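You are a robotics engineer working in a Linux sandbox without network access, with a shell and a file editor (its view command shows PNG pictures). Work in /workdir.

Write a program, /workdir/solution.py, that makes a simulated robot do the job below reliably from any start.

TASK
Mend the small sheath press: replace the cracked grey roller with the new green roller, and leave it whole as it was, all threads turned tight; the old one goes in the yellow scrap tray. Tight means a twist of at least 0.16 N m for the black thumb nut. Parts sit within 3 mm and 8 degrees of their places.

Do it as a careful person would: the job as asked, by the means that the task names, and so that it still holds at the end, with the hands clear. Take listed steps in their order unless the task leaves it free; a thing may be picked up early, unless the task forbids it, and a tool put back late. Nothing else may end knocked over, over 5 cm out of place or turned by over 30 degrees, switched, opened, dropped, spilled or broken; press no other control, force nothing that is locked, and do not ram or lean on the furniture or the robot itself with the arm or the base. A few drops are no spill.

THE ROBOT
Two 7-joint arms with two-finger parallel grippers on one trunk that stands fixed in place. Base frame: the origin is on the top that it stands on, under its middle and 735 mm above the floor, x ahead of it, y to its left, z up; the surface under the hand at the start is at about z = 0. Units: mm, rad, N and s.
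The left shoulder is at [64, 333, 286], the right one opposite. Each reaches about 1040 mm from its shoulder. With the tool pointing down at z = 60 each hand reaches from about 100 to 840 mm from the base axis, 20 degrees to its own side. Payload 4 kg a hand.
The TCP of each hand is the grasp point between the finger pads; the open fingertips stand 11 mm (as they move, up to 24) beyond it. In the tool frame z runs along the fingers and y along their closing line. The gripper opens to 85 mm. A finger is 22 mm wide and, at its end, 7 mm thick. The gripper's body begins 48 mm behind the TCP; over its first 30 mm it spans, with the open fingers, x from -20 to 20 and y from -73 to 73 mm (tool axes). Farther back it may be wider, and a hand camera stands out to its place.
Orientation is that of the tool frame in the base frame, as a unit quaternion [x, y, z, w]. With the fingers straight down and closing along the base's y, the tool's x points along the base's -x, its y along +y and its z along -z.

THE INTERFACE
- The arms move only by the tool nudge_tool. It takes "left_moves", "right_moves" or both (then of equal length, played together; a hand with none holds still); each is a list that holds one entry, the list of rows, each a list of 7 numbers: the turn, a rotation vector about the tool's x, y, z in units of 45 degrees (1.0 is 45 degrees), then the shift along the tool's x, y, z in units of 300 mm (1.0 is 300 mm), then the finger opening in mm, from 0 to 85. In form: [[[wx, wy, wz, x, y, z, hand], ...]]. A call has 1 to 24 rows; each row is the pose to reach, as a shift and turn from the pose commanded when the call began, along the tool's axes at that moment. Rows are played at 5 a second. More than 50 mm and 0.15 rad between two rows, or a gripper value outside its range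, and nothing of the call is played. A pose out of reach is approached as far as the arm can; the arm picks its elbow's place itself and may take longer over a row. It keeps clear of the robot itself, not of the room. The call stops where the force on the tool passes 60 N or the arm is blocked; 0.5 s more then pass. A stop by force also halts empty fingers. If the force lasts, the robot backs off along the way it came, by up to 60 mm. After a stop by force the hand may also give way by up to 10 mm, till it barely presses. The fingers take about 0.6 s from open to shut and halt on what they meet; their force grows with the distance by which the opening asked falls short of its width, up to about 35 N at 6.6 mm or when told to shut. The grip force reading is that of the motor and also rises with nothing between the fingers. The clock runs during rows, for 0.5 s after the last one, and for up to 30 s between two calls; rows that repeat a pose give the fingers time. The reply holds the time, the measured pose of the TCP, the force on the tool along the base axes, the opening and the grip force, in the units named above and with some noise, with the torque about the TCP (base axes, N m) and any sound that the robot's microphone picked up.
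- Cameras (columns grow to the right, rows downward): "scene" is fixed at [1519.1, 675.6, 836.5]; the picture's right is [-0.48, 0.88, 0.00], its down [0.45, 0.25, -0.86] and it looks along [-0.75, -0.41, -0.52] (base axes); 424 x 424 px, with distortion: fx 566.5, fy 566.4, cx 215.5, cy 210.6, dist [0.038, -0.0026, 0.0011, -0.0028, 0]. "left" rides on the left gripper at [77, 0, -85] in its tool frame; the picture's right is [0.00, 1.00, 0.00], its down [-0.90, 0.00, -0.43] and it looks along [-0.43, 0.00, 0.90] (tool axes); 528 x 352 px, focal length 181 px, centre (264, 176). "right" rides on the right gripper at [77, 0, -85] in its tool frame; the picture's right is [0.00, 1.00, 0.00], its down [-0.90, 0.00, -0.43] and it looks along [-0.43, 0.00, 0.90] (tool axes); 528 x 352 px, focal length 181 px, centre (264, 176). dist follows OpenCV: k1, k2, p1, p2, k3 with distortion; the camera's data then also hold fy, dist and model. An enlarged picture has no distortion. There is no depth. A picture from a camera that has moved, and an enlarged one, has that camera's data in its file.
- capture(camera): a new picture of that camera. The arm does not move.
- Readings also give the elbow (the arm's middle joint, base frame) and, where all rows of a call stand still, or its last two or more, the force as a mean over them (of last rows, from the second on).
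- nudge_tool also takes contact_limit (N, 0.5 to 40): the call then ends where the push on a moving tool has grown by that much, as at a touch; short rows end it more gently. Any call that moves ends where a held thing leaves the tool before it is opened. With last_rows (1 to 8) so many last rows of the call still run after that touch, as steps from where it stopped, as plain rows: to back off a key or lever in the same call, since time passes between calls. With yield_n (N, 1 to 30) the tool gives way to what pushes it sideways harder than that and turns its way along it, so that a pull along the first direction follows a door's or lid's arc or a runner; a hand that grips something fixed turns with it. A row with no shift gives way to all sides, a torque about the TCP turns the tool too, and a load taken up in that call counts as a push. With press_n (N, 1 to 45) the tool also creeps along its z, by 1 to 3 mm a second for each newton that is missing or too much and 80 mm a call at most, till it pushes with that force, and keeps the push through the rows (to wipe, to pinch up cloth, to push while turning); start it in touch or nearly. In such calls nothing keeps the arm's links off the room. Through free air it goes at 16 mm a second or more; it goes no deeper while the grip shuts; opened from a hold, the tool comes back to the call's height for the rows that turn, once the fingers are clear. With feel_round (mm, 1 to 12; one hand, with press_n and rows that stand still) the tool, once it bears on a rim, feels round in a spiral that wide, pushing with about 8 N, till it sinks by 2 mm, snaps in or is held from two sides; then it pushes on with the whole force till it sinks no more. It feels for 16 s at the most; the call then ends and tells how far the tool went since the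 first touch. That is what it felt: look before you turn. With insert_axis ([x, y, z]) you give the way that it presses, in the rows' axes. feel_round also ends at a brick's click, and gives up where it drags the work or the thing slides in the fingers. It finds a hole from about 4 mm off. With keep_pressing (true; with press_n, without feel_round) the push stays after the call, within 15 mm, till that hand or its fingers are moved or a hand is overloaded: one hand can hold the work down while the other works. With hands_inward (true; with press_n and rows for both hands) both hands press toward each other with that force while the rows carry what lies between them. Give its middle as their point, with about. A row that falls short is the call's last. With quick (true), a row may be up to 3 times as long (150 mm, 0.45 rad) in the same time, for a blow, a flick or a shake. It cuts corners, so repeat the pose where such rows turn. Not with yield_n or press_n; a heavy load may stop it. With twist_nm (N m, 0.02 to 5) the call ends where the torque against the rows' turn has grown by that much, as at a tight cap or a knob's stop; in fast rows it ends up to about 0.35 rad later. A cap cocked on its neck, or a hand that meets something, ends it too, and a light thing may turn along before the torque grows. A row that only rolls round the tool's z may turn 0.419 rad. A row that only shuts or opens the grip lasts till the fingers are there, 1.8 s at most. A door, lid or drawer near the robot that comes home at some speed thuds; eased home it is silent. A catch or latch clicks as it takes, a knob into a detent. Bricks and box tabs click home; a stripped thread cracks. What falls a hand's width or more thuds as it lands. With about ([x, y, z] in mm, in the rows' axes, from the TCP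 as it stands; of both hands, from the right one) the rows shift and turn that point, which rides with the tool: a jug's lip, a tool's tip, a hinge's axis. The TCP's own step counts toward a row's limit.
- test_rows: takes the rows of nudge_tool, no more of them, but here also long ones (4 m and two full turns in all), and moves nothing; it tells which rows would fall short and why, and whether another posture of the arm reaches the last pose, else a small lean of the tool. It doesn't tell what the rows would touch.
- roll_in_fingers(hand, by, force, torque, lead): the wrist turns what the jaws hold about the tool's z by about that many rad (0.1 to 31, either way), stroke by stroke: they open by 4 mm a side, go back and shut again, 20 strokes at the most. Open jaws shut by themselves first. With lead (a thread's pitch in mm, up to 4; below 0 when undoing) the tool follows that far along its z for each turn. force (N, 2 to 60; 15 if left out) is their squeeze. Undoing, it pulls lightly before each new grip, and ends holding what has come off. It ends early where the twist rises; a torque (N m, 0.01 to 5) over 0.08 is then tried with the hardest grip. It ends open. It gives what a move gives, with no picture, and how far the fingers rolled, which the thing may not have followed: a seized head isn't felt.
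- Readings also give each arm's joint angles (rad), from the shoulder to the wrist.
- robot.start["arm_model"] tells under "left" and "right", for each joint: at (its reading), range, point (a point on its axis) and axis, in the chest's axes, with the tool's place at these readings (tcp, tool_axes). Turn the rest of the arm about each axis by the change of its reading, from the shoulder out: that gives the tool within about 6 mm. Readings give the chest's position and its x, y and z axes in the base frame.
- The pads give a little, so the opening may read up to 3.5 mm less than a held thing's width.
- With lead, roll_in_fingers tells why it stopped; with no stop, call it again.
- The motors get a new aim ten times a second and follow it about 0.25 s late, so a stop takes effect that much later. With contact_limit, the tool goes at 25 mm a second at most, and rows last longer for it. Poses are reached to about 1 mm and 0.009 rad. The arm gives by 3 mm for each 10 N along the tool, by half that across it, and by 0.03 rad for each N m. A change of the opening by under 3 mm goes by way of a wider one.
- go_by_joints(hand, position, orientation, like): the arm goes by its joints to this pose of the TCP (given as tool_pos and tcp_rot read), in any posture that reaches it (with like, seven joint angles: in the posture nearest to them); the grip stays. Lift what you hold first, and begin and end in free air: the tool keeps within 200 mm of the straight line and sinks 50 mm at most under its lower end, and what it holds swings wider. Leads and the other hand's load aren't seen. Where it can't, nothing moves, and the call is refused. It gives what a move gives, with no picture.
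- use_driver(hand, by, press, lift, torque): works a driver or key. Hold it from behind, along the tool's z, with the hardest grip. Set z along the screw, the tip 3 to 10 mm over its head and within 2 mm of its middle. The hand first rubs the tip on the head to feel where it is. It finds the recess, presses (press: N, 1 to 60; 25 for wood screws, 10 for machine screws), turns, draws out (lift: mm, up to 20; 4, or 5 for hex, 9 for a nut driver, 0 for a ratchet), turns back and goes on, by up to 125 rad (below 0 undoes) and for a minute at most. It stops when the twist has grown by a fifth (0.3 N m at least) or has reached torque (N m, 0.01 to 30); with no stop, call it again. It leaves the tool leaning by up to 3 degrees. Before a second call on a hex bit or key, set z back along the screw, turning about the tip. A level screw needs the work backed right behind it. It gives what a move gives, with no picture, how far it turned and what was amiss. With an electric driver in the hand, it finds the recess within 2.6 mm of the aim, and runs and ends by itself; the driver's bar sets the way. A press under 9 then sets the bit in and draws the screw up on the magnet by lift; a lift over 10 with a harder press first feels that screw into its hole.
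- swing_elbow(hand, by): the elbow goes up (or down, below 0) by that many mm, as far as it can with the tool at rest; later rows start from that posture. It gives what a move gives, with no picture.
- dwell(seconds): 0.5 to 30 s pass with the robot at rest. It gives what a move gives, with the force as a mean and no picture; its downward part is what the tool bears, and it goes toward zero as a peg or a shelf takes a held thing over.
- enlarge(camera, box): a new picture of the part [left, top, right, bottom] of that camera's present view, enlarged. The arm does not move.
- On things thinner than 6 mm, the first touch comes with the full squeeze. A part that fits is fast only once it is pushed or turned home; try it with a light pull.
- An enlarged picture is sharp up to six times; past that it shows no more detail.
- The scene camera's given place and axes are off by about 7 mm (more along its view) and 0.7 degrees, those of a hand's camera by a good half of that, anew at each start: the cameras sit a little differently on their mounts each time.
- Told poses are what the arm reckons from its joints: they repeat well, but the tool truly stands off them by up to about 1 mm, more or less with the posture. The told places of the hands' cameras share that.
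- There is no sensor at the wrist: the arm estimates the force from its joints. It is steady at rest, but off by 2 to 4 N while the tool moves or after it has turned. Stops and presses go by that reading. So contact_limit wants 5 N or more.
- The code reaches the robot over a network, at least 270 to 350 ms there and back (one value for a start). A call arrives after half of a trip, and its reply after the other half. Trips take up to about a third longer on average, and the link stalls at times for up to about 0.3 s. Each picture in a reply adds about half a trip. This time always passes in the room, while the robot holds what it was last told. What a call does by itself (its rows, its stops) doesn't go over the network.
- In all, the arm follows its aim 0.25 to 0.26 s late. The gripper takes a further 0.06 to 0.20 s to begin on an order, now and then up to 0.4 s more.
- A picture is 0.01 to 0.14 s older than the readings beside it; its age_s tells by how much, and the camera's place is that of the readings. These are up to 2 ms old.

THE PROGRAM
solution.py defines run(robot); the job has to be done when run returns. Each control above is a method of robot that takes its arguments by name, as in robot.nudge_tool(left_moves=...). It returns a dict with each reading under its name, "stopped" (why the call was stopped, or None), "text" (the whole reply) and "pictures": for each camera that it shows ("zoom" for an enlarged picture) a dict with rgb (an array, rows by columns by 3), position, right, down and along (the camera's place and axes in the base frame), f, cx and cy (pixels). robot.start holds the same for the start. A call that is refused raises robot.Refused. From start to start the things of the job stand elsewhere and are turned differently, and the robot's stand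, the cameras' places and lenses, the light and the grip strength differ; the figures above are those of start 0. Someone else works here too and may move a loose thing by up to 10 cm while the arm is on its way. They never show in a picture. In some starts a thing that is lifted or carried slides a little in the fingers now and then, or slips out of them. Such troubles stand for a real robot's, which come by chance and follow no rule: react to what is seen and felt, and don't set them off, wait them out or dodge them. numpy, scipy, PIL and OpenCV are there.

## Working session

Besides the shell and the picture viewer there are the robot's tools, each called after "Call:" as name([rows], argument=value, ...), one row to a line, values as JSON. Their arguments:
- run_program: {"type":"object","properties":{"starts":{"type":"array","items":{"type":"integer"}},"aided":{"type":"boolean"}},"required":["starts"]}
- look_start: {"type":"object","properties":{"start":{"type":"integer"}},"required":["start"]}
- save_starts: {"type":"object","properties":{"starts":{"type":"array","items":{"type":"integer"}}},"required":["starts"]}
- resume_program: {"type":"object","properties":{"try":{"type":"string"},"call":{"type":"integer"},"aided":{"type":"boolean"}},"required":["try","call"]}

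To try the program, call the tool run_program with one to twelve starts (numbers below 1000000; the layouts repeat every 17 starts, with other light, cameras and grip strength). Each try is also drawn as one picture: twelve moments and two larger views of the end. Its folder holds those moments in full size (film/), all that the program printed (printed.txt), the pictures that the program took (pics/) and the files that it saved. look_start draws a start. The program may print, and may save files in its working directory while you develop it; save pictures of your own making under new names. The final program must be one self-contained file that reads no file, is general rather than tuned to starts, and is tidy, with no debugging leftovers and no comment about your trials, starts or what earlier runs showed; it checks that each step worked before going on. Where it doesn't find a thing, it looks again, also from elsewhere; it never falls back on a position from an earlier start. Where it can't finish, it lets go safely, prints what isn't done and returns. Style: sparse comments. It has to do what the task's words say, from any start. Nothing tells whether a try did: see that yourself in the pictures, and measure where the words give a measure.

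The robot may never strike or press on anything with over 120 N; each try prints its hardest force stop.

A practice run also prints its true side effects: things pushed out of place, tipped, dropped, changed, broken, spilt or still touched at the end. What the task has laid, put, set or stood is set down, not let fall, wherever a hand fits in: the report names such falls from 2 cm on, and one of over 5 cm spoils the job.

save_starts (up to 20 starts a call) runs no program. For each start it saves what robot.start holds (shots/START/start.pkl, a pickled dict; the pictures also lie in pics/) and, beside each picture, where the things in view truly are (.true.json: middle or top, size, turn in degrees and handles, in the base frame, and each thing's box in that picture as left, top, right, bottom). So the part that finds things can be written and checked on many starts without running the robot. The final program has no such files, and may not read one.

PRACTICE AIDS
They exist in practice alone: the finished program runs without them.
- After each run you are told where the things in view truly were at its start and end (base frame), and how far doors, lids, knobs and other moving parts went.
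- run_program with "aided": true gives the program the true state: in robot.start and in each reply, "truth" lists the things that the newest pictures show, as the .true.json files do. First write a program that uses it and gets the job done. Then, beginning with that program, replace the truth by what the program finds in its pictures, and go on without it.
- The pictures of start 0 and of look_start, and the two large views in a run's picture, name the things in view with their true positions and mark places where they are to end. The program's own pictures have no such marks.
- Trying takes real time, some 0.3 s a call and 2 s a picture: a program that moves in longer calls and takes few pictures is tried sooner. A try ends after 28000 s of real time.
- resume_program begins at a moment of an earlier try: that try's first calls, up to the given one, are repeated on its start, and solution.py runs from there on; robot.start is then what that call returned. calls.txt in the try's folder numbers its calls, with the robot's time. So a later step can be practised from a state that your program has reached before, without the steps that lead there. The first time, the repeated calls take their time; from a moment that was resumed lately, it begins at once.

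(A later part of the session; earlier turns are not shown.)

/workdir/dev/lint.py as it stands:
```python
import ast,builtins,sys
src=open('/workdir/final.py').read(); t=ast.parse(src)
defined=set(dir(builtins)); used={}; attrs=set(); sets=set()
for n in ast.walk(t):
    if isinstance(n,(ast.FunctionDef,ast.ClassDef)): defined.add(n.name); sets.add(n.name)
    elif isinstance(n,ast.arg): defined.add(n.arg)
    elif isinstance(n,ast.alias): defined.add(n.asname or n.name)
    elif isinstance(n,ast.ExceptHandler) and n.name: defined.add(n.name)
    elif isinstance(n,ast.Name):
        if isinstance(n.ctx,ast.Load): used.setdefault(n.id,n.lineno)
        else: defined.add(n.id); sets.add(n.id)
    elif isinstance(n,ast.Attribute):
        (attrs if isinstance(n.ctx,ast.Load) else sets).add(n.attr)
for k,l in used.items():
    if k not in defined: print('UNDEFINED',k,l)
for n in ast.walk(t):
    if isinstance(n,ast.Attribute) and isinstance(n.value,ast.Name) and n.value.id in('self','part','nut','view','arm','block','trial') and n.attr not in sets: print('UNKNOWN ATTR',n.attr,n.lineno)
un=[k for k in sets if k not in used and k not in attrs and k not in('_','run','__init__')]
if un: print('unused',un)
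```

```bash
cd /workdir; ls; cat build.sh; wc -l src/*; ls runs | tail -30
```

```text
build.sh
dev
final.py
lg
mkresume.py
mont.py
pics
runs
shots
show_truth.py
solution.py
src
src_015
src_017
src_019
start0
tr.py
vm.py
vv.py
#!/bin/sh
cd /workdir
cat src/[a-z]_*.py > final.py
if [ "$1" = final ]; then cp final.py solution.py; else cat final.py dev/trace.py $1 > solution.py; fi
python3 dev/lint.py; python3 -c "import ast;ast.parse(open('solution.py').read())" && wc -l final.py
   83 src/a_head.py
  140 src/b_shapes.py
  203 src/c_models.py
  238 src/d_vision.py
  140 src/e_arm.py
   96 src/f_cell.py
  216 src/g_sight.py
  244 src/h_handle.py
  281 src/i_job.py
 1641 total
014_start9
015_start0
015_start14
015_start2
015_start7
015_start8
015_start9
016_start7
017_start9
018_start0
018_start14
018_start2
018_start4
018_start7
018_start8
018_start9
019_start7
019_start9
020_start7
021_start7
022_start10
022_start11
022_start12
022_start13
022_start14
022_start15
022_start16
022_start2
022_start4
022_start8
```

```bash
cd /workdir; cat src/a_head.py src/b_shapes.py src/c_models.py
```

```text
import copy
import functools
import itertools

import cv2
import numpy as np
from scipy.spatial.transform import Rotation

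X, Y, Z = np.eye(3)
CHANCE = np.random.default_rng(0)


def turn(vector):
    return Rotation.from_rotvec(vector).as_matrix()


def turn_vector(matrix):
    return Rotation.from_matrix(matrix).as_rotvec()


def frame(place=(0, 0, 0), axes=np.eye(3)):
    pose = np.eye(4)
    pose[:3, :3], pose[:3, 3] = axes, place
    return pose


def shift(x=0.0, y=0.0, z=0.0):
    return frame((x, y, z))


def spin(axis, degrees):
    return frame(axes=turn(axis * np.radians(degrees)))


def turn_about(point, vector):
    return frame(point, turn(vector)) @ frame(-np.asarray(point))


def raised(pose, by):
    return shift(z=by) @ pose


def inverse(pose):
    return np.linalg.inv(pose)


def apply(pose, points):
    return np.asarray(points) @ pose[:3, :3].T + pose[:3, 3]


def norm(vectors):
    return np.linalg.norm(vectors, axis=-1)


def unit(vectors):
    return vectors / (norm(vectors)[..., None] + 1e-12)


def angle(a, b):
    return np.degrees(np.arccos(np.clip((unit(a) * unit(b)).sum(-1), -1, 1)))


def spread(low, high, step):
    count = max(int((high - low) / step), 1)
    return low + (high - low) * (np.arange(count) + 0.5) / count


def grid(step, *halves):
    axes = [np.arange(-(half // step), half // step + 1) * float(step) for half in halves]
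    return np.stack(np.meshgrid(*axes), -1).reshape(-1, len(halves))


def padded(points, margin):
    return np.concatenate([points - margin, points + margin])


def sides(*span):
    return [np.multiply(span, sign) for sign in (-1, 1)]


def about(half):
    return -half, half


class Box:
    def __init__(self, x, y, z, colour=None, sharp=True):
        self.low, self.high = np.sort([x, y, z], axis=1).T.astype(float)
        self.colour, self.sharp = colour, sharp

    def edges(self, eye, step):
        for k in range(3):
            i, j = (k + 1) % 3, (k + 2) % 3
            along = spread(self.low[k], self.high[k], step)
            for a, b in itertools.product((self.low[i], self.high[i]), (self.low[j], self.high[j])):
                points = np.empty((len(along), 3))
                points[:, k], points[:, i], points[:, j] = along, a, b
                yield points, np.tile(np.eye(3)[k], (len(along), 1))

    def entry(self, eye, rays):
        """The part of each ray's length at which it enters the shape, or infinity."""
        a, b = (self.low - eye) / rays, (self.high - eye) / rays
        near, far = np.minimum(a, b).max(1), np.maximum(a, b).min(1)
        return np.where((near < far) & (far > 0), near, np.inf)

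    def gap(self, points):
        beyond = np.maximum(self.low - points, points - self.high)
        return norm(np.maximum(beyond, 0)) + np.minimum(beyond.max(-1), 0)


class Rod(Box):
    """A cylinder along the given axis that fills its box."""

    def __init__(self, axis, radius, span, colour=None, at=(0, 0, 0), bore=0, bevel=0.0, sharp=True):
        limits = [np.add(at[k], span if k == axis else (-radius, radius)) for k in range(3)]
        super().__init__(*limits, colour, sharp)
        self.k, self.radius, self.bore, self.bevel = axis, radius, bore, bevel
        self.axis = np.eye(3)[axis]
        self.middle = (self.low + self.high) / 2
        self.half = (self.high - self.low)[axis] / 2

    def edges(self, eye, step):
        u, v = np.roll(self.axis, 1), np.roll(self.axis, 2)
        rims = [(self.radius - self.bevel / 2, self.half - self.bevel / 2)] + [(self.bore, self.half)] * bool(self.bore)
        for (radius, half), end in itertools.product(rims, (-1, 1)):
            a = spread(0, 2 * np.pi, min(step / radius, 0.6))[:, None]
            yield self.middle + end * half * self.axis + radius * (np.cos(a) * u + np.sin(a) * v), np.cos(a) * v - np.sin(a) * u
        out = (eye - self.middle) * (1 - self.axis)
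        if norm(out) > self.radius:
            along = spread(self.bevel - self.half, self.half - self.bevel, step)[:, None] * self.axis
            for side in (-1, 1):
                radial = turn(side * np.arccos(self.radius / norm(out)) * self.axis) @ unit(out)
                yield self.middle + self.radius * radial + along, np.tile(self.axis, (len(along), 1))

    def entry(self, eye, rays):
        start = eye - self.middle
        o, d = start * (1 - self.axis), rays * (1 - self.axis)
        a, b = (d * d).sum(1), d @ o
        square = b * b - a * (o @ o - (self.radius - self.bevel / 2) ** 2)
        root = np.sqrt(np.maximum(square, 0))
        ends = (np.array([[-1], [1]]) * (self.half - self.bevel / 2) - start[self.k]) / rays[:, self.k]
        near, far = np.maximum((-b - root) / a, ends.min(0)), np.minimum((-b + root) / a, ends.max(0))
        return np.where((square > 0) & (near < far) & (far > 0), near, np.inf)

    def gap(self, points):
        local = points - self.middle
        beyond = np.stack([norm(local * (1 - self.axis)) - self.radius, abs(local[..., self.k]) - self.half], -1)
        return norm(np.maximum(beyond, 0)) + np.minimum(beyond.max(-1), 0)


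class Seam(Box):
    """A line on a surface: a box with no thickness."""

    def edges(self, eye, step):
        length = norm(self.high - self.low)
        along = spread(0, length, step)[:, None]
        tangent = (self.high - self.low) / length
        yield self.low + along * tangent, np.tile(tangent, (len(along), 1))


@functools.lru_cache(None)
def skeleton(shapes):
    lines = [points for shape in shapes for eye in 1e4 * np.eye(3) for points, _ in shape.edges(eye, 6)]
    return np.unique(np.concatenate(lines).round(1), axis=0)


class Thing:
    def __init__(self, shapes, pose):
        self.shapes, self.pose = shapes, pose

    @property
    def place(self):
        return self.pose[:3, 3]

    @property
    def points(self):
        return apply(self.pose, skeleton(tuple(self.shapes)))

    @property
    def size(self):
        return np.ptp(skeleton(tuple(self.shapes)), axis=0)

    @property
    def middle(self):
        return apply(self.pose, skeleton(tuple(self.shapes)).min(0) + self.size / 2)

    def at(self, pose):
        twin = copy.copy(self)
        twin.pose = pose
        return twin

    def entry(self, eye, points):
        back = inverse(self.pose)
        eye = apply(back, eye)
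        rays = apply(back, points) - eye + 1e-7
        return np.array([shape.entry(eye, rays) for shape in self.shapes])

    def hides(self, eye, points):
        return (1 - self.entry(eye, points).min(0)) * norm(points - eye) > 0.5

    def edges(self, eye, step):
        local_eye = apply(inverse(self.pose), eye)
        pairs = [pair for shape in self.shapes if shape.sharp for pair in shape.edges(local_eye, step)]
        points, tangents = (np.concatenate(column) for column in zip((np.empty((0, 3)),) * 2, *pairs))
        points, tangents = apply(self.pose, points), tangents @ self.pose[:3, :3].T
        shown = ~self.hides(eye, points)
        return points[shown], tangents[shown]

    def gap(self, points):
        local = apply(inverse(self.pose), points)
        return np.min([shape.gap(local) for shape in self.shapes], axis=0)

    def clear_of(self, others, margin):
        mine = self.points
        low, high = mine.min(0) - margin - 5, mine.max(0) + margin + 5
        for other in others:
            theirs = other.points
            if (theirs.min(0) > high).any() or (theirs.max(0) < low).any():
                continue
            theirs = theirs[((theirs > low) & (theirs < high)).all(1)]
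            if other.gap(mine).min() < margin or self.gap(theirs).min(initial=margin) < margin:
                return False
        return True



# The press's frame has its origin on the work board, x along the rollers and the feed table towards +y.
STUD_X, SLOT_X, STUD_TOP, FRAME_TOP = 115, 78, 172, 117.7
PRESS = (
    [Box(x, y, (12, FRAME_TOP), 'blue') for x in sides(72.2, 83.8) for y in sides(12, 31.8)]
    + [Box(x, y, (102, FRAME_TOP), 'blue') for x in sides(84.2, 104.2) for y in sides(22.3, 31.8)]
    + [Box(x, about(31.8), (102, FRAME_TOP), 'blue') for x in sides(104.2, 125.8)]
    + [Box(about(109), about(49.8), (0, 12), 'blue'), Box(about(71), (24, 74), (74.6, 75.6), 'steel')]
    + [Rod(2, 4, (FRAME_TOP, STUD_TOP), at=(x, 0, 0), bevel=1) for x in about(STUD_X)]
    + [Rod(0, 20, about(66), 'steel', at=(0, 0, 56), bevel=1.5)]
)
FITTED_PARTS = (
    [Box(about(132), about(13), (151.5, 161.5), 'steel'), Rod(0, 20, about(66), 'grey', at=(0, 0, 96))]
    + [Rod(2, 14.6, (167, 178), 'black', at=(x, 0, 0)) for x in about(STUD_X)]
)
BOARD = Box((-415, 385), (-136, 199), (-12, 0), 'board')
GROUND = [BOARD, Box((-500, 600), (-300, 210), (-40, -12))]
CHOCKS_AND_AXLE = [Box(about(120), about(62), (0, 12)), Rod(0, 10, (-134, -84), at=(0, 0, 56))]
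PEGS = [Box(x, y, (0, 22)) for x in ((278, 286), (306, 314)) for y in sides(73, 81)]
CRANK_CIRCLE = [Rod(0, 48, (-182, -126), at=(0, 0, 56))]
LEAFLET_EDGE = -150
LEAFLET = [Box((-220, 400), (LEAFLET_EDGE - 25 * k - 40, LEAFLET_EDGE - 25 * k), (90 * k - 12, 90 * k + 78)) for k in range(3)]
DOWN = spin(X, 180)
MOST_LEAN = 57


def fingertip(opening):
    return np.interp(opening, [0, 20, 30, 45, 60, 72, 85], [23.7, 23.8, 23.4, 21.6, 18.7, 15.5, 10.9])


@functools.lru_cache(None)
def hand(opening):
    half, tip = opening / 2, fingertip(opening)
    boxes = [(about(11), y, (tip - 37.3, tip - 3)) for y in sides(half, half + 6.6)]
    boxes += [(about(8), y, (tip - 3, tip)) for y in sides(half, half + 6.6)]
    boxes += [(about(7.5), y, (tip - 37.3, tip - 8)) for y in sides(half + 6.6, half + 14)]
    boxes += [(about(14), y, (-48, tip - 36)) for y in sides(half + 3, half + 31)]
    boxes += [(about(20), about(73), (-80, -48)), (about(42), about(45), (-300, -62)), ((40, 100), about(25), (-120, -72))]
    return Thing([Box(*limits, sharp=False) for limits in boxes], np.eye(4))


def pad_seams(opening):
    half, tip = opening / 2, fingertip(opening)
    seams = []
    for sign in (-1, 1):
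        inner, rubber, outer = sign * (half + np.array([0, 1.6, 6.6]))
        seams += [Seam((x, x), (y, y), (tip - 37.3, tip - 5)) for x, y in ((11, rubber), (11, outer), (-10.9, inner))]
        seams += [Seam(about(7), (inner, inner), (tip, tip)), Seam((11, 11), (rubber, outer), (tip - 37.3, tip - 37.3))]
    return seams


def lean_of(tools):
    return angle(tools[..., :3, 2], -Z)


def lowest_of_hand(tools, opening):
    up = tools[..., 2, :3]
    return tools[..., 2, 3] + np.min([np.minimum(up * box.low, up * box.high).sum(-1) for box in hand(round(opening)).shapes], axis=0)


class Part(Thing):
    """A loose thing, which has its z up when it is upright.

    It is gripped along its y, where it is `width` wide, at the height `contact`, with the TCP `depth` short of that.
    On the way down to its seat it first meets the press with its origin at the height `mouth`."""

    width = thickness = contact = depth = offset = 0
    fitting_lean, turn_step = 12, 20
    slack = (3, 3, 1, 1.5, 1.5, 0)
    topples = [np.eye(4)]
    leans, alongs, asides, shallows, crosswise = range(-180, 180, 5), [0], range(-6, 7, 3), (-3, 0, 3), [0]

    def __init__(self, name, seat=None, spot=None, hint=(0, 0)):
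        self.name, self.seat, self.spot = name, seat, spot
        self.pose, self.sure, self.hint, self.tries = None, False, hint, 0
        self.rests = [raised(pose, -self.at(pose).points[:, 2].min()) for pose in self.topples]
        choices = np.array(list(itertools.product(self.leans, self.alongs, self.asides, self.shallows, self.crosswise)))
        self.grasps = np.array([self.grasp(*choice) for choice in choices])
        self.widths = np.where(choices[:, 4], self.thickness, self.width)
        self.regrasps = np.full(len(choices), 4)
        for rest in reversed(self.rests):
            tools = rest @ self.grasps
            self.regrasps[(lean_of(tools) < MOST_LEAN) & (lowest_of_hand(tools, self.width) > 0.5)] = 1 + self.quarter_turns(rest)
        self.regrasps[self.suits_fitting(self.grasps)] = 0
        self.costs = 10 * self.regrasps + abs(choices) @ [1 / 20, 1 / 14, 1 / 4, 1 / 3, 0]

    @staticmethod
    def quarter_turns(rest):
        return round(angle(rest[:3, 2], Z) / 90)

    def grasp(self, lean=0, along=0, aside=0, shallow=0, crosswise=0):
        """A pose of the tool in its frame."""
        return (shift(self.offset + along, 0, self.contact) @ spin(Z, crosswise) @ spin(Y, lean)
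                @ shift(aside, 0, self.depth + shallow) @ DOWN)

    def suits_fitting(self, grasps):
        return (lean_of(grasps) < self.fitting_lean) & (abs(grasps[..., 1, 1]) > 0.9)

    def twins(self):
        """The changes of its frame that leave it looking the same."""
        return [np.eye(4), spin(Z, 180)]

    def guises(self):
        return [self.at(self.pose)]

    def level_poses(self):
        """The ways in which it may lie on level ground."""
        return [spin(Z, yaw) @ rest for rest in self.rests for yaw in range(0, 180, self.turn_step)]

    def attitudes(self, slanted=0):
        """Its level poses and so many slanted ones for each, all round its present middle."""
        centred = frame(-self.at(np.eye(4)).middle)
        slants = [np.zeros(3)] + [None] * slanted
        return [frame(self.middle, turn(CHANCE.normal(0, 0.35, 3) if slant is None else slant) @ pose[:3, :3]) @ centred
                for pose in self.level_poses() for slant in slants]

    def way_in(self):
        """Its poses on the way to its seat, each with the height above it at which it counts as stuck."""
        return [(shift(z=self.mouth - self.seat[2, 3] + 5), 0), (shift(z=-1.5), 5.5)]


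class Nut(Part):
    shapes = [Rod(2, 14.65, (-3, 8), 'black', bore=4), Rod(2, 9, (-8, -3), 'black', bore=4)]
    width, contact, depth, mouth = 29.5, 2.5, 16, STUD_TOP + 8
    topples = [spin(Y, tip) for tip in (0, 90, -90, 180)]
    pitch, thread_start = 1.25, 177.6
    threaded, tight = True, False

    def twins(self):
        return [spin(Z, yaw) for yaw in range(0, 360, 10)]

    def way_in(self):
        return [super().way_in()[0], (shift(z=self.thread_start - self.seat[2, 3] - 2), 6)]


class Spring(Part):
    shapes = [Rod(2, 10.8, about(10), 'red', bore=5, bevel=1)]
    width, contact, depth, mouth = 21.6, 0, 17, 158.3
    topples, leans = Nut.topples[:3], range(-90, 91, 5)

    def twins(self):
        return [spin(X, flip) @ spin(Z, yaw) for flip in (0, 180) for yaw in range(0, 360, 10)]


class Bar(Part):
    shapes = [Box(about(132), about(13), about(4.9), 'steel')] + [Rod(2, 5.2, about(4.9), at=(x, 0, 0)) for x in about(STUD_X)]
    width, contact, depth, mouth = 26, 2.8, 18, STUD_TOP + 5
    slack, turn_step = (3, 3, 1, 2, 0.5, 2), 3
    leans, alongs, asides, shallows = range(-40, 41, 10), range(-80, 41, 20), [0], (0, 2)
    offset = 22  # This brings one of its holes under the camera.


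class Block(Part):
    bare = (
        [Box(x, about(15.75), (5.15, 25.9), 'brass') for x in sides(7.1, 10.5)]
        + [Box(about(7.1), about(10.1), (0, 25.9), 'brass'), Rod(2, 3.5, (25.9, 42.3), 'brass')]
    )
    shapes = sprung = bare + [Rod(2, 11.3, (25.9, 46), 'red', sharp=False)]
    width, thickness, contact, depth, mouth = 31.8, 21.2, 20.2, 18, FRAME_TOP
    slack, turn_step = (3, 3, 1, 4, 4, 5), 15
    topples = Spring.topples + [spin(X, 90), spin(X, -90)]
    leans, asides, shallows, crosswise = range(-150, 151, 5), (-4, 0, 4), (-6, -3, 0, 3), (0, 90)
    spring_seat = shift(z=36)

    def __init__(self, name, seat, spot):
        super().__init__(f'{name} block', seat, spot)
        self.spring = Spring(f'{name} spring', seat @ self.spring_seat, spot)

    def guises(self):
        guises = [self.at(self.pose), self.at(self.pose)]
        guises[0].shapes, guises[1].shapes = self.sprung, self.bare
        return guises

    def way_in(self):
        """It comes down leaning, hooks its lower flange round the post, and so gets its foot past the roller's shoulder."""
        out = np.sign(self.seat[0, 3])
        lean = turn_about(5 * Z, -out * np.radians(8) * Y)
        steps = ((-1.5, 17, 0), (-1.5, 4.5, 4.5), (1.5, 4, 3), (1, 1.5, 1.7))
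        return [(shift(x * out, 0, z) @ lean, stuck) for x, z, stuck in steps] + [(shift(0.5 * out, 0, -1), 5)]


class Roller(Part):
    width, contact, depth, mouth = 40, 0, 14, FRAME_TOP + 10
    slack, turn_step, fitting_lean = (3, 3, 2, 0, 3, 3), 5, 32
    leans, alongs, asides, shallows = range(-45, 46, 5), range(-45, 46, 15), [0], (0, 3, 5)

    def __init__(self, colour, *places):
        self.shapes = [Rod(0, 19.9, about(66), colour, bevel=1.5), Rod(0, 13, about(71.2)), Rod(0, 9.9, about(83.5))]
        super().__init__(f'{colour} roller', *places)

    def twins(self):
        return [twin @ spin(X, roll) for twin in super().twins() for roll in range(-45, 46, 3)]


class Tray(Part):
    shapes = (
        [Box(about(92), about(107), (0, 4), 'yellow', sharp=False)]
        + [Box(x, about(110), (0, 30), 'yellow') for x in sides(92, 95)]
        + [Box(about(95), y, (0, 30), 'yellow') for y in sides(107, 110)]
    )
    slack, turn_step, floor = (3, 3, 1, 1.5, 1.5, 5), 4, 4
    leans = asides = shallows = [0]
```

```bash
cd /workdir; cat src/e_arm.py src/f_cell.py
```

```text
POSTURE = [0.5, 0.3, 0.5, 1.3, -0.2, 1.5, 0]


class Trouble(Exception):
    """A step has not worked."""


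def between(start, end, roll, step):
    """Poses from start to end, for a last joint that begins at roll and is to end near the middle of its range."""
    change = start[:3, :3].T @ end[:3, :3]
    axis = np.cross(Z, change[:, 2])
    swing = unit(axis) * np.arctan2(norm(axis), change[2, 2])
    rest = turn(-swing) @ change
    twist = np.arctan2(rest[1, 0], rest[0, 0])
    if abs(twist) > 0.6:
        twist = (twist + roll + np.pi) % (2 * np.pi) - np.pi - roll
    way = end[:3, 3] - start[:3, 3]
    count = int(max(norm(way) / step, np.hypot(twist, norm(swing)) / 0.135)) + 1
    return [frame(start[:3, 3] + way * k, start[:3, :3] @ turn(swing * k) @ turn(Z * twist * k))
            for k in np.arange(1, count + 1) / count]


class Arm:
    def __init__(self, robot, side, reading):
        self.robot, self.side = robot, side
        self.take_up(reading)
        self.opening = min(self.width, 85)
        model = robot.start['arm_model'][side]
        shoulder, elbow, wrist = np.array(model['point'])[[1, 3, 5]]
        self.shoulder = reading['chest position'] + shoulder @ np.array(reading['chest axes'])
        self.links = norm(elbow - shoulder), norm(wrist - elbow), norm(model['tcp'] - wrist)

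    def read(self, name):
        return np.array(self.reading[f'{self.side}_{name}'], float)

    @property
    def pose(self):
        return frame(self.read('tool_pos'), Rotation.from_quat(self.read('tcp_rot')).as_matrix())

    @property
    def width(self):
        return float(self.read('grip_width'))

    def take_up(self, reading):
        """Goes on from a pose that the robot chose."""
        self.reading = reading
        self.aim, self.readings = self.pose, 1

    def strain(self, poses):
        """A cost for poses near the arm's limits, with the elbow up. It is infinite beyond them."""
        upper, fore, tool = self.links
        along = poses[..., :3, 2]
        stretch = poses[..., :3, 3] - tool * along - self.shoulder
        length, out = norm(stretch), unit(stretch)
        slope = np.arccos(np.clip((fore ** 2 + length ** 2 - upper ** 2) / (2 * fore * length), -1, 1))[..., None]
        bend = angle(out * np.cos(slope) + unit(out * out[..., 2:] - Z) * np.sin(slope), along)
        spare = upper + fore - length
        cost = np.maximum(35 - spare, 0) / 8 + np.maximum(20 - bend, 0) / 10 + np.maximum(bend - 98, 0) / 5
        return np.where((length > 247) & (spare > 13) & (bend < 110), cost, np.inf)

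    def reaches(self, poses):
        return np.isfinite(self.strain(np.asarray(poses))).all()

    def path(self, start, end, step):
        return between(start, end, self.read('joint angles')[6], step)

    def play(self, poses, **options):
        """Runs through the poses, and tells why it stopped short if it did."""
        for first in range(0, len(poses), 22):
            part = poses[first:first + 22]
            changes = [inverse(self.aim) @ pose for pose in part]
            rows = [[*turn_vector(change[:3, :3]) / (np.pi / 4), *change[:3, 3] / 300, self.opening] for change in changes]
            self.reading = self.robot.nudge_tool(**{f'{self.side}_moves': [np.array(rows).tolist()]}, **options)
            stop = self.reading['stopped'] or 'out of reach' in self.reading['text'] and 'out of reach'
            if stop and "row's line" in stop:
                line = [pose for pair in zip([self.aim, *part], part) for pose in self.path(*pair, 0.2)]
                self.aim = min(line, key=lambda pose: norm(pose[:3, 3] - self.read('tool_pos')))
            elif stop:
                self.take_up(self.reading)
            else:
                self.aim = part[-1]
            if stop:
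                return stop
        return None

    def sweep(self, poses):
        """Plays poses in free air, where the readings also tell what pose is being commanded."""
        stop = self.play(poses)
        if not stop:
            self.readings += 1
            error = inverse(self.aim) @ self.pose
            self.aim = self.aim @ frame(error[:3, 3] / self.readings, turn(turn_vector(error[:3, :3]) / self.readings))
        return stop

    def move(self, pose, step=40):
        stop = self.sweep(self.path(self.aim, pose, step))
        if stop:
            raise Trouble(f'a move was stopped ({stop})')

    def home_in(self, pose):
        """Comes down to the pose in short steps, each of which makes up for the error of the last."""
        for height in (12, 8, 4, 0):
            self.move(raised(pose, height), 5)
            self.take_up(self.reading)

    def go_by_joints(self, pose):
        orientation = Rotation.from_matrix(pose[:3, :3]).as_quat().tolist()
        self.take_up(self.robot.go_by_joints(hand=self.side, position=pose[:3, 3].tolist(), orientation=orientation, like=POSTURE))

    def raise_elbow(self):
        if abs(self.read('joint angles')[2]) > 0.9:
            self.take_up(self.robot.swing_elbow(hand=self.side, by=300))

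    def probe(self, pose, force, step=4):
        """Moves gently, and tells whether something was met."""
        return bool(self.play(self.path(self.aim, pose, step), contact_limit=force))

    def grip(self, opening):
        self.opening = opening
        self.play([self.aim])

    def roll(self, **settings):
        self.take_up(self.robot.roll_in_fingers(hand=self.side, **settings))
        stop = self.reading['stopped'] or ''
        self.opening = 0 if 'still held' in stop else self.width
        return stop

    def look(self, points=None):
        """A view enlarged on the points, or of all that the camera shows."""
        size, middle = PICTURE, PICTURE / 2
        if points is not None:
            local = apply(inverse(self.pose @ LENS @ View.mount), points)
            pixels = (middle + FOCAL * local[:, :2] / np.maximum(local[:, 2:], 1)).clip(0, PICTURE)
            size = PICTURE * np.clip((np.ptp(pixels, axis=0) / PICTURE).max(), 1 / 6, 1)
            middle = ((pixels.min(0) + pixels.max(0)) / 2).clip(size / 2, PICTURE - size / 2)
        box = np.r_[middle - size / 2, middle + size / 2].round().astype(int).tolist()
        return View(self.robot.enlarge(camera=self.side, box=box)['pictures']['zoom'], self.width)



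def hover(tool):
    return raised(tool @ shift(z=-35), 25)


class Cell:
    """The arm, what it knows of its work place, and how it gets about in it."""

    def __init__(self, robot):
        self.robot = robot
        self.arm = self.press = self.facing = None
        self.held = self.hold = self.girth = None
        self.unknown_things = []

    @property
    def parts(self):
        raise NotImplementedError

    def on_press(self, pose):
        return inverse(self.press.pose) @ pose

    def on_board(self, x, y):
        return apply(self.press.pose, [x, y, 0])

    def over_press(self, part):
        x, y, z = apply(inverse(self.press.pose), part.points).T
        return ((abs(x) < 130) & (abs(y) < 32) & (z > 70)).any()

    def others(self, part=None):
        return [self.press] + [other for other in self.parts if other.pose is not None and other.name != (part and part.name)]

    def obstacles(self, part=None, wary=False):
        """The ground and all that stands on it. To be wary is to avoid also the places where something may be."""
        fixed = [GROUND, CHOCKS_AND_AXLE, PEGS, LEAFLET] + [CRANK_CIRCLE] * wary
        return [Thing(shapes, self.press.pose) for shapes in fixed] + self.others(part) + self.unknown_things * wary

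    def awkward(self, tools):
        """A cost for leaning the tool, for turning the wrist far and for straining the arm."""
        yaw = angle(tools[..., :3, 0] * [1, 1, 0], self.facing[:, 0])
        return lean_of(tools) / 8 + yaw / 100 + np.where(yaw > 140, np.inf, 0) + self.arm.strain(tools)

    def free(self, tool, margin):
        if not self.arm.reaches(tool):
            return False
        moving = [hand(round(max(self.arm.width, self.arm.opening))).at(tool)]
        if self.held:
            moving.append(self.held.at(tool @ self.hold))
        return all(thing.clear_of(self.obstacles(self.held, wary=margin > 4), margin) for thing in moving)

    def lifted(self, tool, height):
        """The pose raised to this height, and moved towards or from the shoulder as far as eases the arm."""
        tool = raised(tool, max(height - self.on_press(tool)[2, 3], 0))
        inward = unit((self.arm.shoulder - tool[:3, 3]) * [1, 1, 0])
        ways = np.arange(-120, 250, 5)
        poses = np.array([frame(inward * way) @ tool for way in ways])
        return poses[np.argmin(self.arm.strain(poses) + abs(ways) / 12)]

    def route(self, goal, lowest):
        """A way up, across and down, as low as is clear of everything."""
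        arm = self.arm
        heights = [height for height in (0, 105, 140, 180, 210, 240, 270, 320) if height >= lowest]
        for (margin, least), height in itertools.product(((12, 2), (5, -2)), heights):
            start, end = self.lifted(arm.aim, height), self.lifted(goal, height)
            if not height:
                start, end = arm.aim, goal
            if (all(self.free(pose, margin) for pose in [start] + arm.path(start, end, 15))
                    and all(self.free(pose, least) for pose in arm.path(arm.aim, start, 20) + arm.path(goal, end, 20))):
                legs = [leg for leg in ((arm.aim, start), (start, end), (end, goal)) if not np.allclose(*leg)]
                return [pose for leg in legs for pose in arm.path(*leg, 30 if self.held else 45)] or [goal]
        raise Trouble('there is no clear way')

    def travel(self, goal, lowest=105):
        self.arm.raise_elbow()
        for _ in range(3):
            far = norm((goal - self.arm.aim)[:2, 3]) > 30
            stop = self.arm.sweep(self.route(goal, lowest * far))
            self.check_grip()
            if not stop:
                return
            if norm(self.arm.read('ft_force')) > 15:
                break
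        raise Trouble(f'a move was stopped ({stop})')

    def check_grip(self):
        part = self.held
        if part and self.arm.width < 4:
            part.pose, self.held = self.arm.pose @ self.hold, None
            self.lose(part)
            raise Trouble(f'the {part.name} has slipped out')
        if part and abs(self.arm.width - self.girth) > 5:
            self.girth = self.arm.width
            raise Trouble(f'the {part.name} has turned in the fingers')

    def lose(self, part):
        part.pose, part.sure, part.hint = None, False, self.on_press(part.pose)[:2, 3]
```

```bash
cd /workdir; cat src/h_handle.py
```

```text
class Handler(Lookout):
    """Picks things up and sets them down."""

    def fits(self, part, tool, width, room, margin=1.5):
        """Whether the hand, open by so much more than the width, can come to the tool's pose and shut on the part there."""
        obstacles = self.obstacles(part)
        way = [tool, tool @ shift(z=-15), tool @ shift(z=-35), hover(tool)]
        return (self.arm.reaches(way)
                and hand(round(width)).at(tool).clear_of(obstacles, 0.5)
                and all(hand(round(width + room)).at(pose).clear_of(obstacles[1:], margin)
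                        and hand(round(width + room)).at(pose).clear_of([part], 1) for pose in way))

    @staticmethod
    def levelled(part):
        """The part's pose, set upright about the place of the grip if it leans only a little."""
        if angle(part.pose[:3, 2], Z) > (3 if part.size[0] > 100 else 7):
            return part.pose
        return turn_about(apply(part.pose, part.contact * Z), np.cross(part.pose[:3, 2], Z)) @ part.pose

    def grasps_for(self, part, most_regrasps=9):
        """The twins of the part's frame and the numbers of the grasps that may suit it where it lies, best first."""
        twins = np.array(part.twins())
        tools = self.levelled(part) @ twins[:, None] @ part.grasps
        twin, grasp = np.nonzero((lean_of(tools) < MOST_LEAN) & (part.regrasps <= most_regrasps))
        tools = tools[twin, grasp]
        crank = Thing(CRANK_CIRCLE, self.press.pose).gap(tools[:, :3, 3] - 50 * tools[:, :3, 2])
        costs = part.costs[grasp] + self.awkward(tools) + 10 * abs(tools[:, 2, 1]) + (30 - crank).clip(0) / 10
        costs += np.clip(part.tries - 1, 0, 4) * CHANCE.random(len(costs))
        ground = min(part.points[:, 2].min() + 1, self.press.place[2])
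        costs[lowest_of_hand(tools, part.width) < ground] = np.inf
        return [(twins[twin[k]], grasp[k]) for k in np.argsort(costs)[:np.isfinite(costs).sum()]]

    def plan_grasp(self, part):
        for (twin, grasp), room in itertools.product(self.grasps_for(part), (16, 8)):
            if self.fits(part, self.levelled(part) @ twin @ part.grasps[grasp], part.widths[grasp], room):
                return twin, part.grasps[grasp], part.widths[grasp], room
        raise Trouble(f'the {part.name} cannot be gripped where it lies')

    def approach(self, part):
        """Brings the open fingers round the part, and gives the grasp and the part's width there."""
        for _ in range(5):
            twin, grasp, width, room = self.plan_grasp(part)
            self.arm.opening = round(width + room)
            planned = self.levelled(part) @ twin @ grasp
            self.travel(hover(planned))
            if not self.track(part):
                self.seek(part)
                continue
            tool = self.levelled(part) @ twin @ grasp
            if norm(tool[:3, 3] - planned[:3, 3]) < 6 and self.fits(part, raised(tool, 1), width, room, 0.5):
                part.pose = part.pose @ twin
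                self.arm.move(tool @ shift(z=-35))
                if self.arm.probe(tool, 10) and norm(self.arm.pose[:3, 3] - tool[:3, 3]) > 3:
                    raise Trouble(f'the fingers met something at the {part.name}')
                return grasp, width
        raise Trouble(f'the {part.name} does not stay in its place')

    def grip(self, part):
        part.tries += 1
        grasp, width = self.approach(part)
        self.arm.grip(0)
        if abs(self.arm.width - width + 0.5) > 3:
            raise Trouble(f'the fingers missed the {part.name}')
        self.note_hold(part, grasp)

    def note_hold(self, part, grasp):
        self.held, self.hold, self.girth = part, inverse(grasp), self.arm.width

    def pick(self, part):
        self.grip(part)
        self.lift()
        part.tries = 0
        self.insist_on_hold()

    def lift(self):
        """Lifts the held part clear: straight up if that way is free, or else back along the fingers."""
        arm, part, start = self.arm, self.held, self.arm.aim
        part.pose = arm.pose @ self.hold
        if self.over_press(part):
            goal = raised(arm.aim, max(part.mouth + 17 - self.on_press(part.pose)[2, 3], 20))
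        else:
            goals = [self.lifted(raised(arm.aim, 35), 0), raised(arm.aim @ shift(z=-45), 8)]
            goal = max(goals, key=lambda goal: all(self.free(pose, -2) for pose in arm.path(arm.aim, goal, 10)))
        for force in (12, 20, 25):
            stopped = arm.probe(goal, force, 5)
            self.check_grip()
            if not stopped:
                return
        self.lower(start)
        self.let_go()
        raise Trouble(f'the {part.name} is stuck')

    def measure_hold(self):
        """Measures how the part sits in the fingers, and tells whether that could be seen."""
        part = self.held
        points = part.at(self.arm.pose @ self.hold).points
        views = [self.look(padded(points, 8))]
        ahead = apply(inverse(self.arm.pose), points)[:, 0]
        if ahead.max() > 50:
            views.append(self.look(padded(points[ahead > min(ahead.max(), 105) - 35], 8)))
        tool, closing = views[0].tool, abs(self.hold[1, :3])
        slack = np.r_[3 - 2.6 * closing, 0.7 + 4.3 * closing] * (np.array(part.slack) > 0)
        for reach, leans, enough in ((4, [0], 0.65), (16, range(-60, 61, 5), GOOD_MATCH)):
            poses = [tool @ turn_about(part.depth * Z, np.radians(lean) * Y) @ self.hold for lean in leans]
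            match, pose = views[0].refine(part, poses, grid(2, reach, 0, reach) @ tool[:3, :3].T, slack, [])
            if match > enough:
                part.pose = pose
                fit(views, [part], [slack], [], 1.5)
                self.hold = inverse(tool) @ part.pose
                return True
        return False

    def insist_on_hold(self):
        if not self.measure_hold():
            raise Trouble(f'the {self.held.name} does not sit in the fingers as it should')

    def tool_for(self, pose):
        return pose @ inverse(self.hold)

    def footprint(self, pose):
        """Points of the board's top, in the press's frame, that the held part and the fingers need."""
        tips = apply(self.tool_for(pose), [[0, side * (self.girth / 2 + 14), 20] for side in (-1, 1)])
        points = apply(inverse(self.press.pose), np.r_[self.held.at(pose).points, tips])[:, :2]
        centre, size, yaw = cv2.minAreaRect(np.float32(points))
        return apply(shift(*centre) @ spin(Z, yaw), grid(4, *np.add(size, 16) / 2, 0))

    def looks_bare(self, pose, view):
        points = apply(self.press.pose, self.footprint(pose))
        others = self.obstacles(self.held)[1:] + [self.held.at(view.tool @ self.hold)]
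        points = points[np.all([view.shown(points + offset, others) for offset in grid(6, 6, 6, 0)], axis=0)]
        return len(points) < 30 or np.mean(view.sample(view.colour_map('board'), points) < 0.2) < 0.06

    def room_at(self, pose):
        """Whether the held part can be set down so, leaving room to grip it better than now and to grip its neighbours."""
        part, tool = self.held.at(pose), self.tool_for(pose)
        loose = self.obstacles(part, wary=True)[1:]
        hands = [hand(round(other.width + 16)).at(other.pose @ other.grasp()) for other in self.others(part)[1:]
                 if other.seat is not None and angle(other.pose[:3, 2], Z) < 10 and not self.over_press(other)]
        if not (part.clear_of(loose, 10) and part.clear_of(hands, 5) and self.arm.reaches(hover(tool))
                and hand(round(self.girth + 16)).at(tool).clear_of(loose, 7) and BOARD.gap(self.footprint(pose)).max() < 0.1):
            return False
        grasps = self.grasps_for(part, part.quarter_turns(pose))[:8]
        tools = [(pose @ twin @ part.grasps[grasp], part.widths[grasp]) for twin, grasp in grasps]
        return any(self.arm.strain(tool) < 2 and self.fits(part, raised(tool, 1), width, 16, 7) for tool, width in tools)

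    def gaps_at(self, spots, height):
        points = apply(self.press.pose, np.c_[spots, np.full(len(spots), height)])
        return np.min([thing.gap(points) for thing in self.obstacles(self.held, wary=True)[1:]], axis=0)

    def free_spot(self, views):
        """A pose on the board for the held part, as nearly upright as the grip allows."""
        part, spots = self.held, grid(15, 600, 350)
        spots = part.spot + spots[np.argsort(norm(spots))]
        spots = spots[BOARD.gap(np.c_[spots, np.full(len(spots), -1)]) < 0]
        spots = spots[self.gaps_at(spots, 10) > 10 + part.size.min() / 2]
        yaws = np.array([spin(Z, yaw) for yaw in range(0, 360, 15)])
        for rest in part.rests:
            low = lowest_of_hand(self.tool_for(rest), self.girth)
            if lean_of(self.tool_for(rest)) > MOST_LEAN + 5 or low < -4:
                continue
            for x, y in spots:
                poses = self.press.pose @ shift(x, y, max(0.5 - low, 0)) @ yaws @ rest
                tools = self.tool_for(poses)
                costs = np.where(self.arm.strain(tools) < 2, self.awkward(tools), np.inf)
                for best in np.argsort(costs)[:min(9, np.isfinite(costs).sum())]:
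                    if self.room_at(poses[best]) and all(self.looks_bare(poses[best], view) for view in views):
                        return poses[best]
        raise Trouble(f'there is no room for the {part.name}')

    def park(self):
        """Sets the held part down on a bare place of the board."""
        views = []
        for _ in range(4):
            pose = self.free_spot(views)
            self.travel(hover(self.tool_for(pose)))
            views.append(self.look())
            if self.looks_bare(pose, views[-1]):
                break
        self.set_down(pose)

    def set_down(self, pose):
        self.travel(raised(self.tool_for(pose), 20))
        self.insist_on_hold()
        tool = self.tool_for(pose)
        self.arm.move(raised(tool, 8))
        if self.lower(raised(tool, -1.5)) > 6:
            self.unknown_things.append(self.held.at(pose))
            raise Trouble(f'the {self.held.name} met something on its way down')
        self.let_go()

    def put_down_by_feel(self):
        """Sets down what the fingers hold, however it hangs, on the most open place of the board."""
        spots = grid(20, 300, 80) + [0, 40]
        tools = np.array([frame(self.on_board(*spot) + 20 * Z, self.facing) for spot in spots])
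        for tool in tools[np.argsort(20 * self.arm.strain(tools) - self.gaps_at(spots, 30))]:
            if self.free(raised(tool, 150), 12) and hand(85).at(tool).clear_of(self.obstacles(self.held, wary=True)[1:], 5):
                self.travel(raised(tool, 150), lowest=270)
                self.lower(tool)
                return self.let_go()
        raise Trouble(f'there is no room for the {self.held.name}')

    def lower(self, tool):
        """Goes gently down to the pose, and tells by how much the tool stays above it."""
        for _ in range(4):
            before = self.arm.pose[2, 3]
            met = self.arm.probe(tool, 9, 3)
            self.check_grip()
            if not met or before - self.arm.pose[2, 3] < 0.7:
                break
        return self.arm.pose[2, 3] - tool[2, 3]

    def let_go(self):
        part, self.held = self.held, None
        part.pose, part.sure = self.arm.pose @ self.hold, False
        self.arm.grip(min(self.girth + 12, 85))
        self.back_off()
        if angle(part.pose[:3, 2], Z) < 7 and not self.over_press(part):
            self.track(part)

    def back_off(self):
        clear = self.lifted(hover(self.arm.aim), 0)
        self.arm.probe(self.arm.aim @ shift(z=-25), 15, 5)
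        self.arm.move(clear)

    def recover(self, attempt):
        """Empties the hand safely, lifts it clear and puts the arm's joints in order."""
        if self.held:
            self.check_grip()
            if not self.free(self.arm.aim, 12):
                self.lift()
            part = self.held
            if attempt < 3 and self.measure_hold():
                self.park()
            else:
                self.put_down_by_feel()
            part.sure = False
        elif not self.free(self.arm.aim, 15):
            self.arm.grip(min(max(self.arm.width, self.arm.opening) + 6, 85))
            self.back_off()
        self.travel(self.lifted(self.arm.aim, 300))
        if self.arm.read('joint angles')[5] < 0 or abs(self.arm.read('joint angles')[4]) > 1.5:
            self.arm.go_by_joints(FIRST_LOOKS[0])
```

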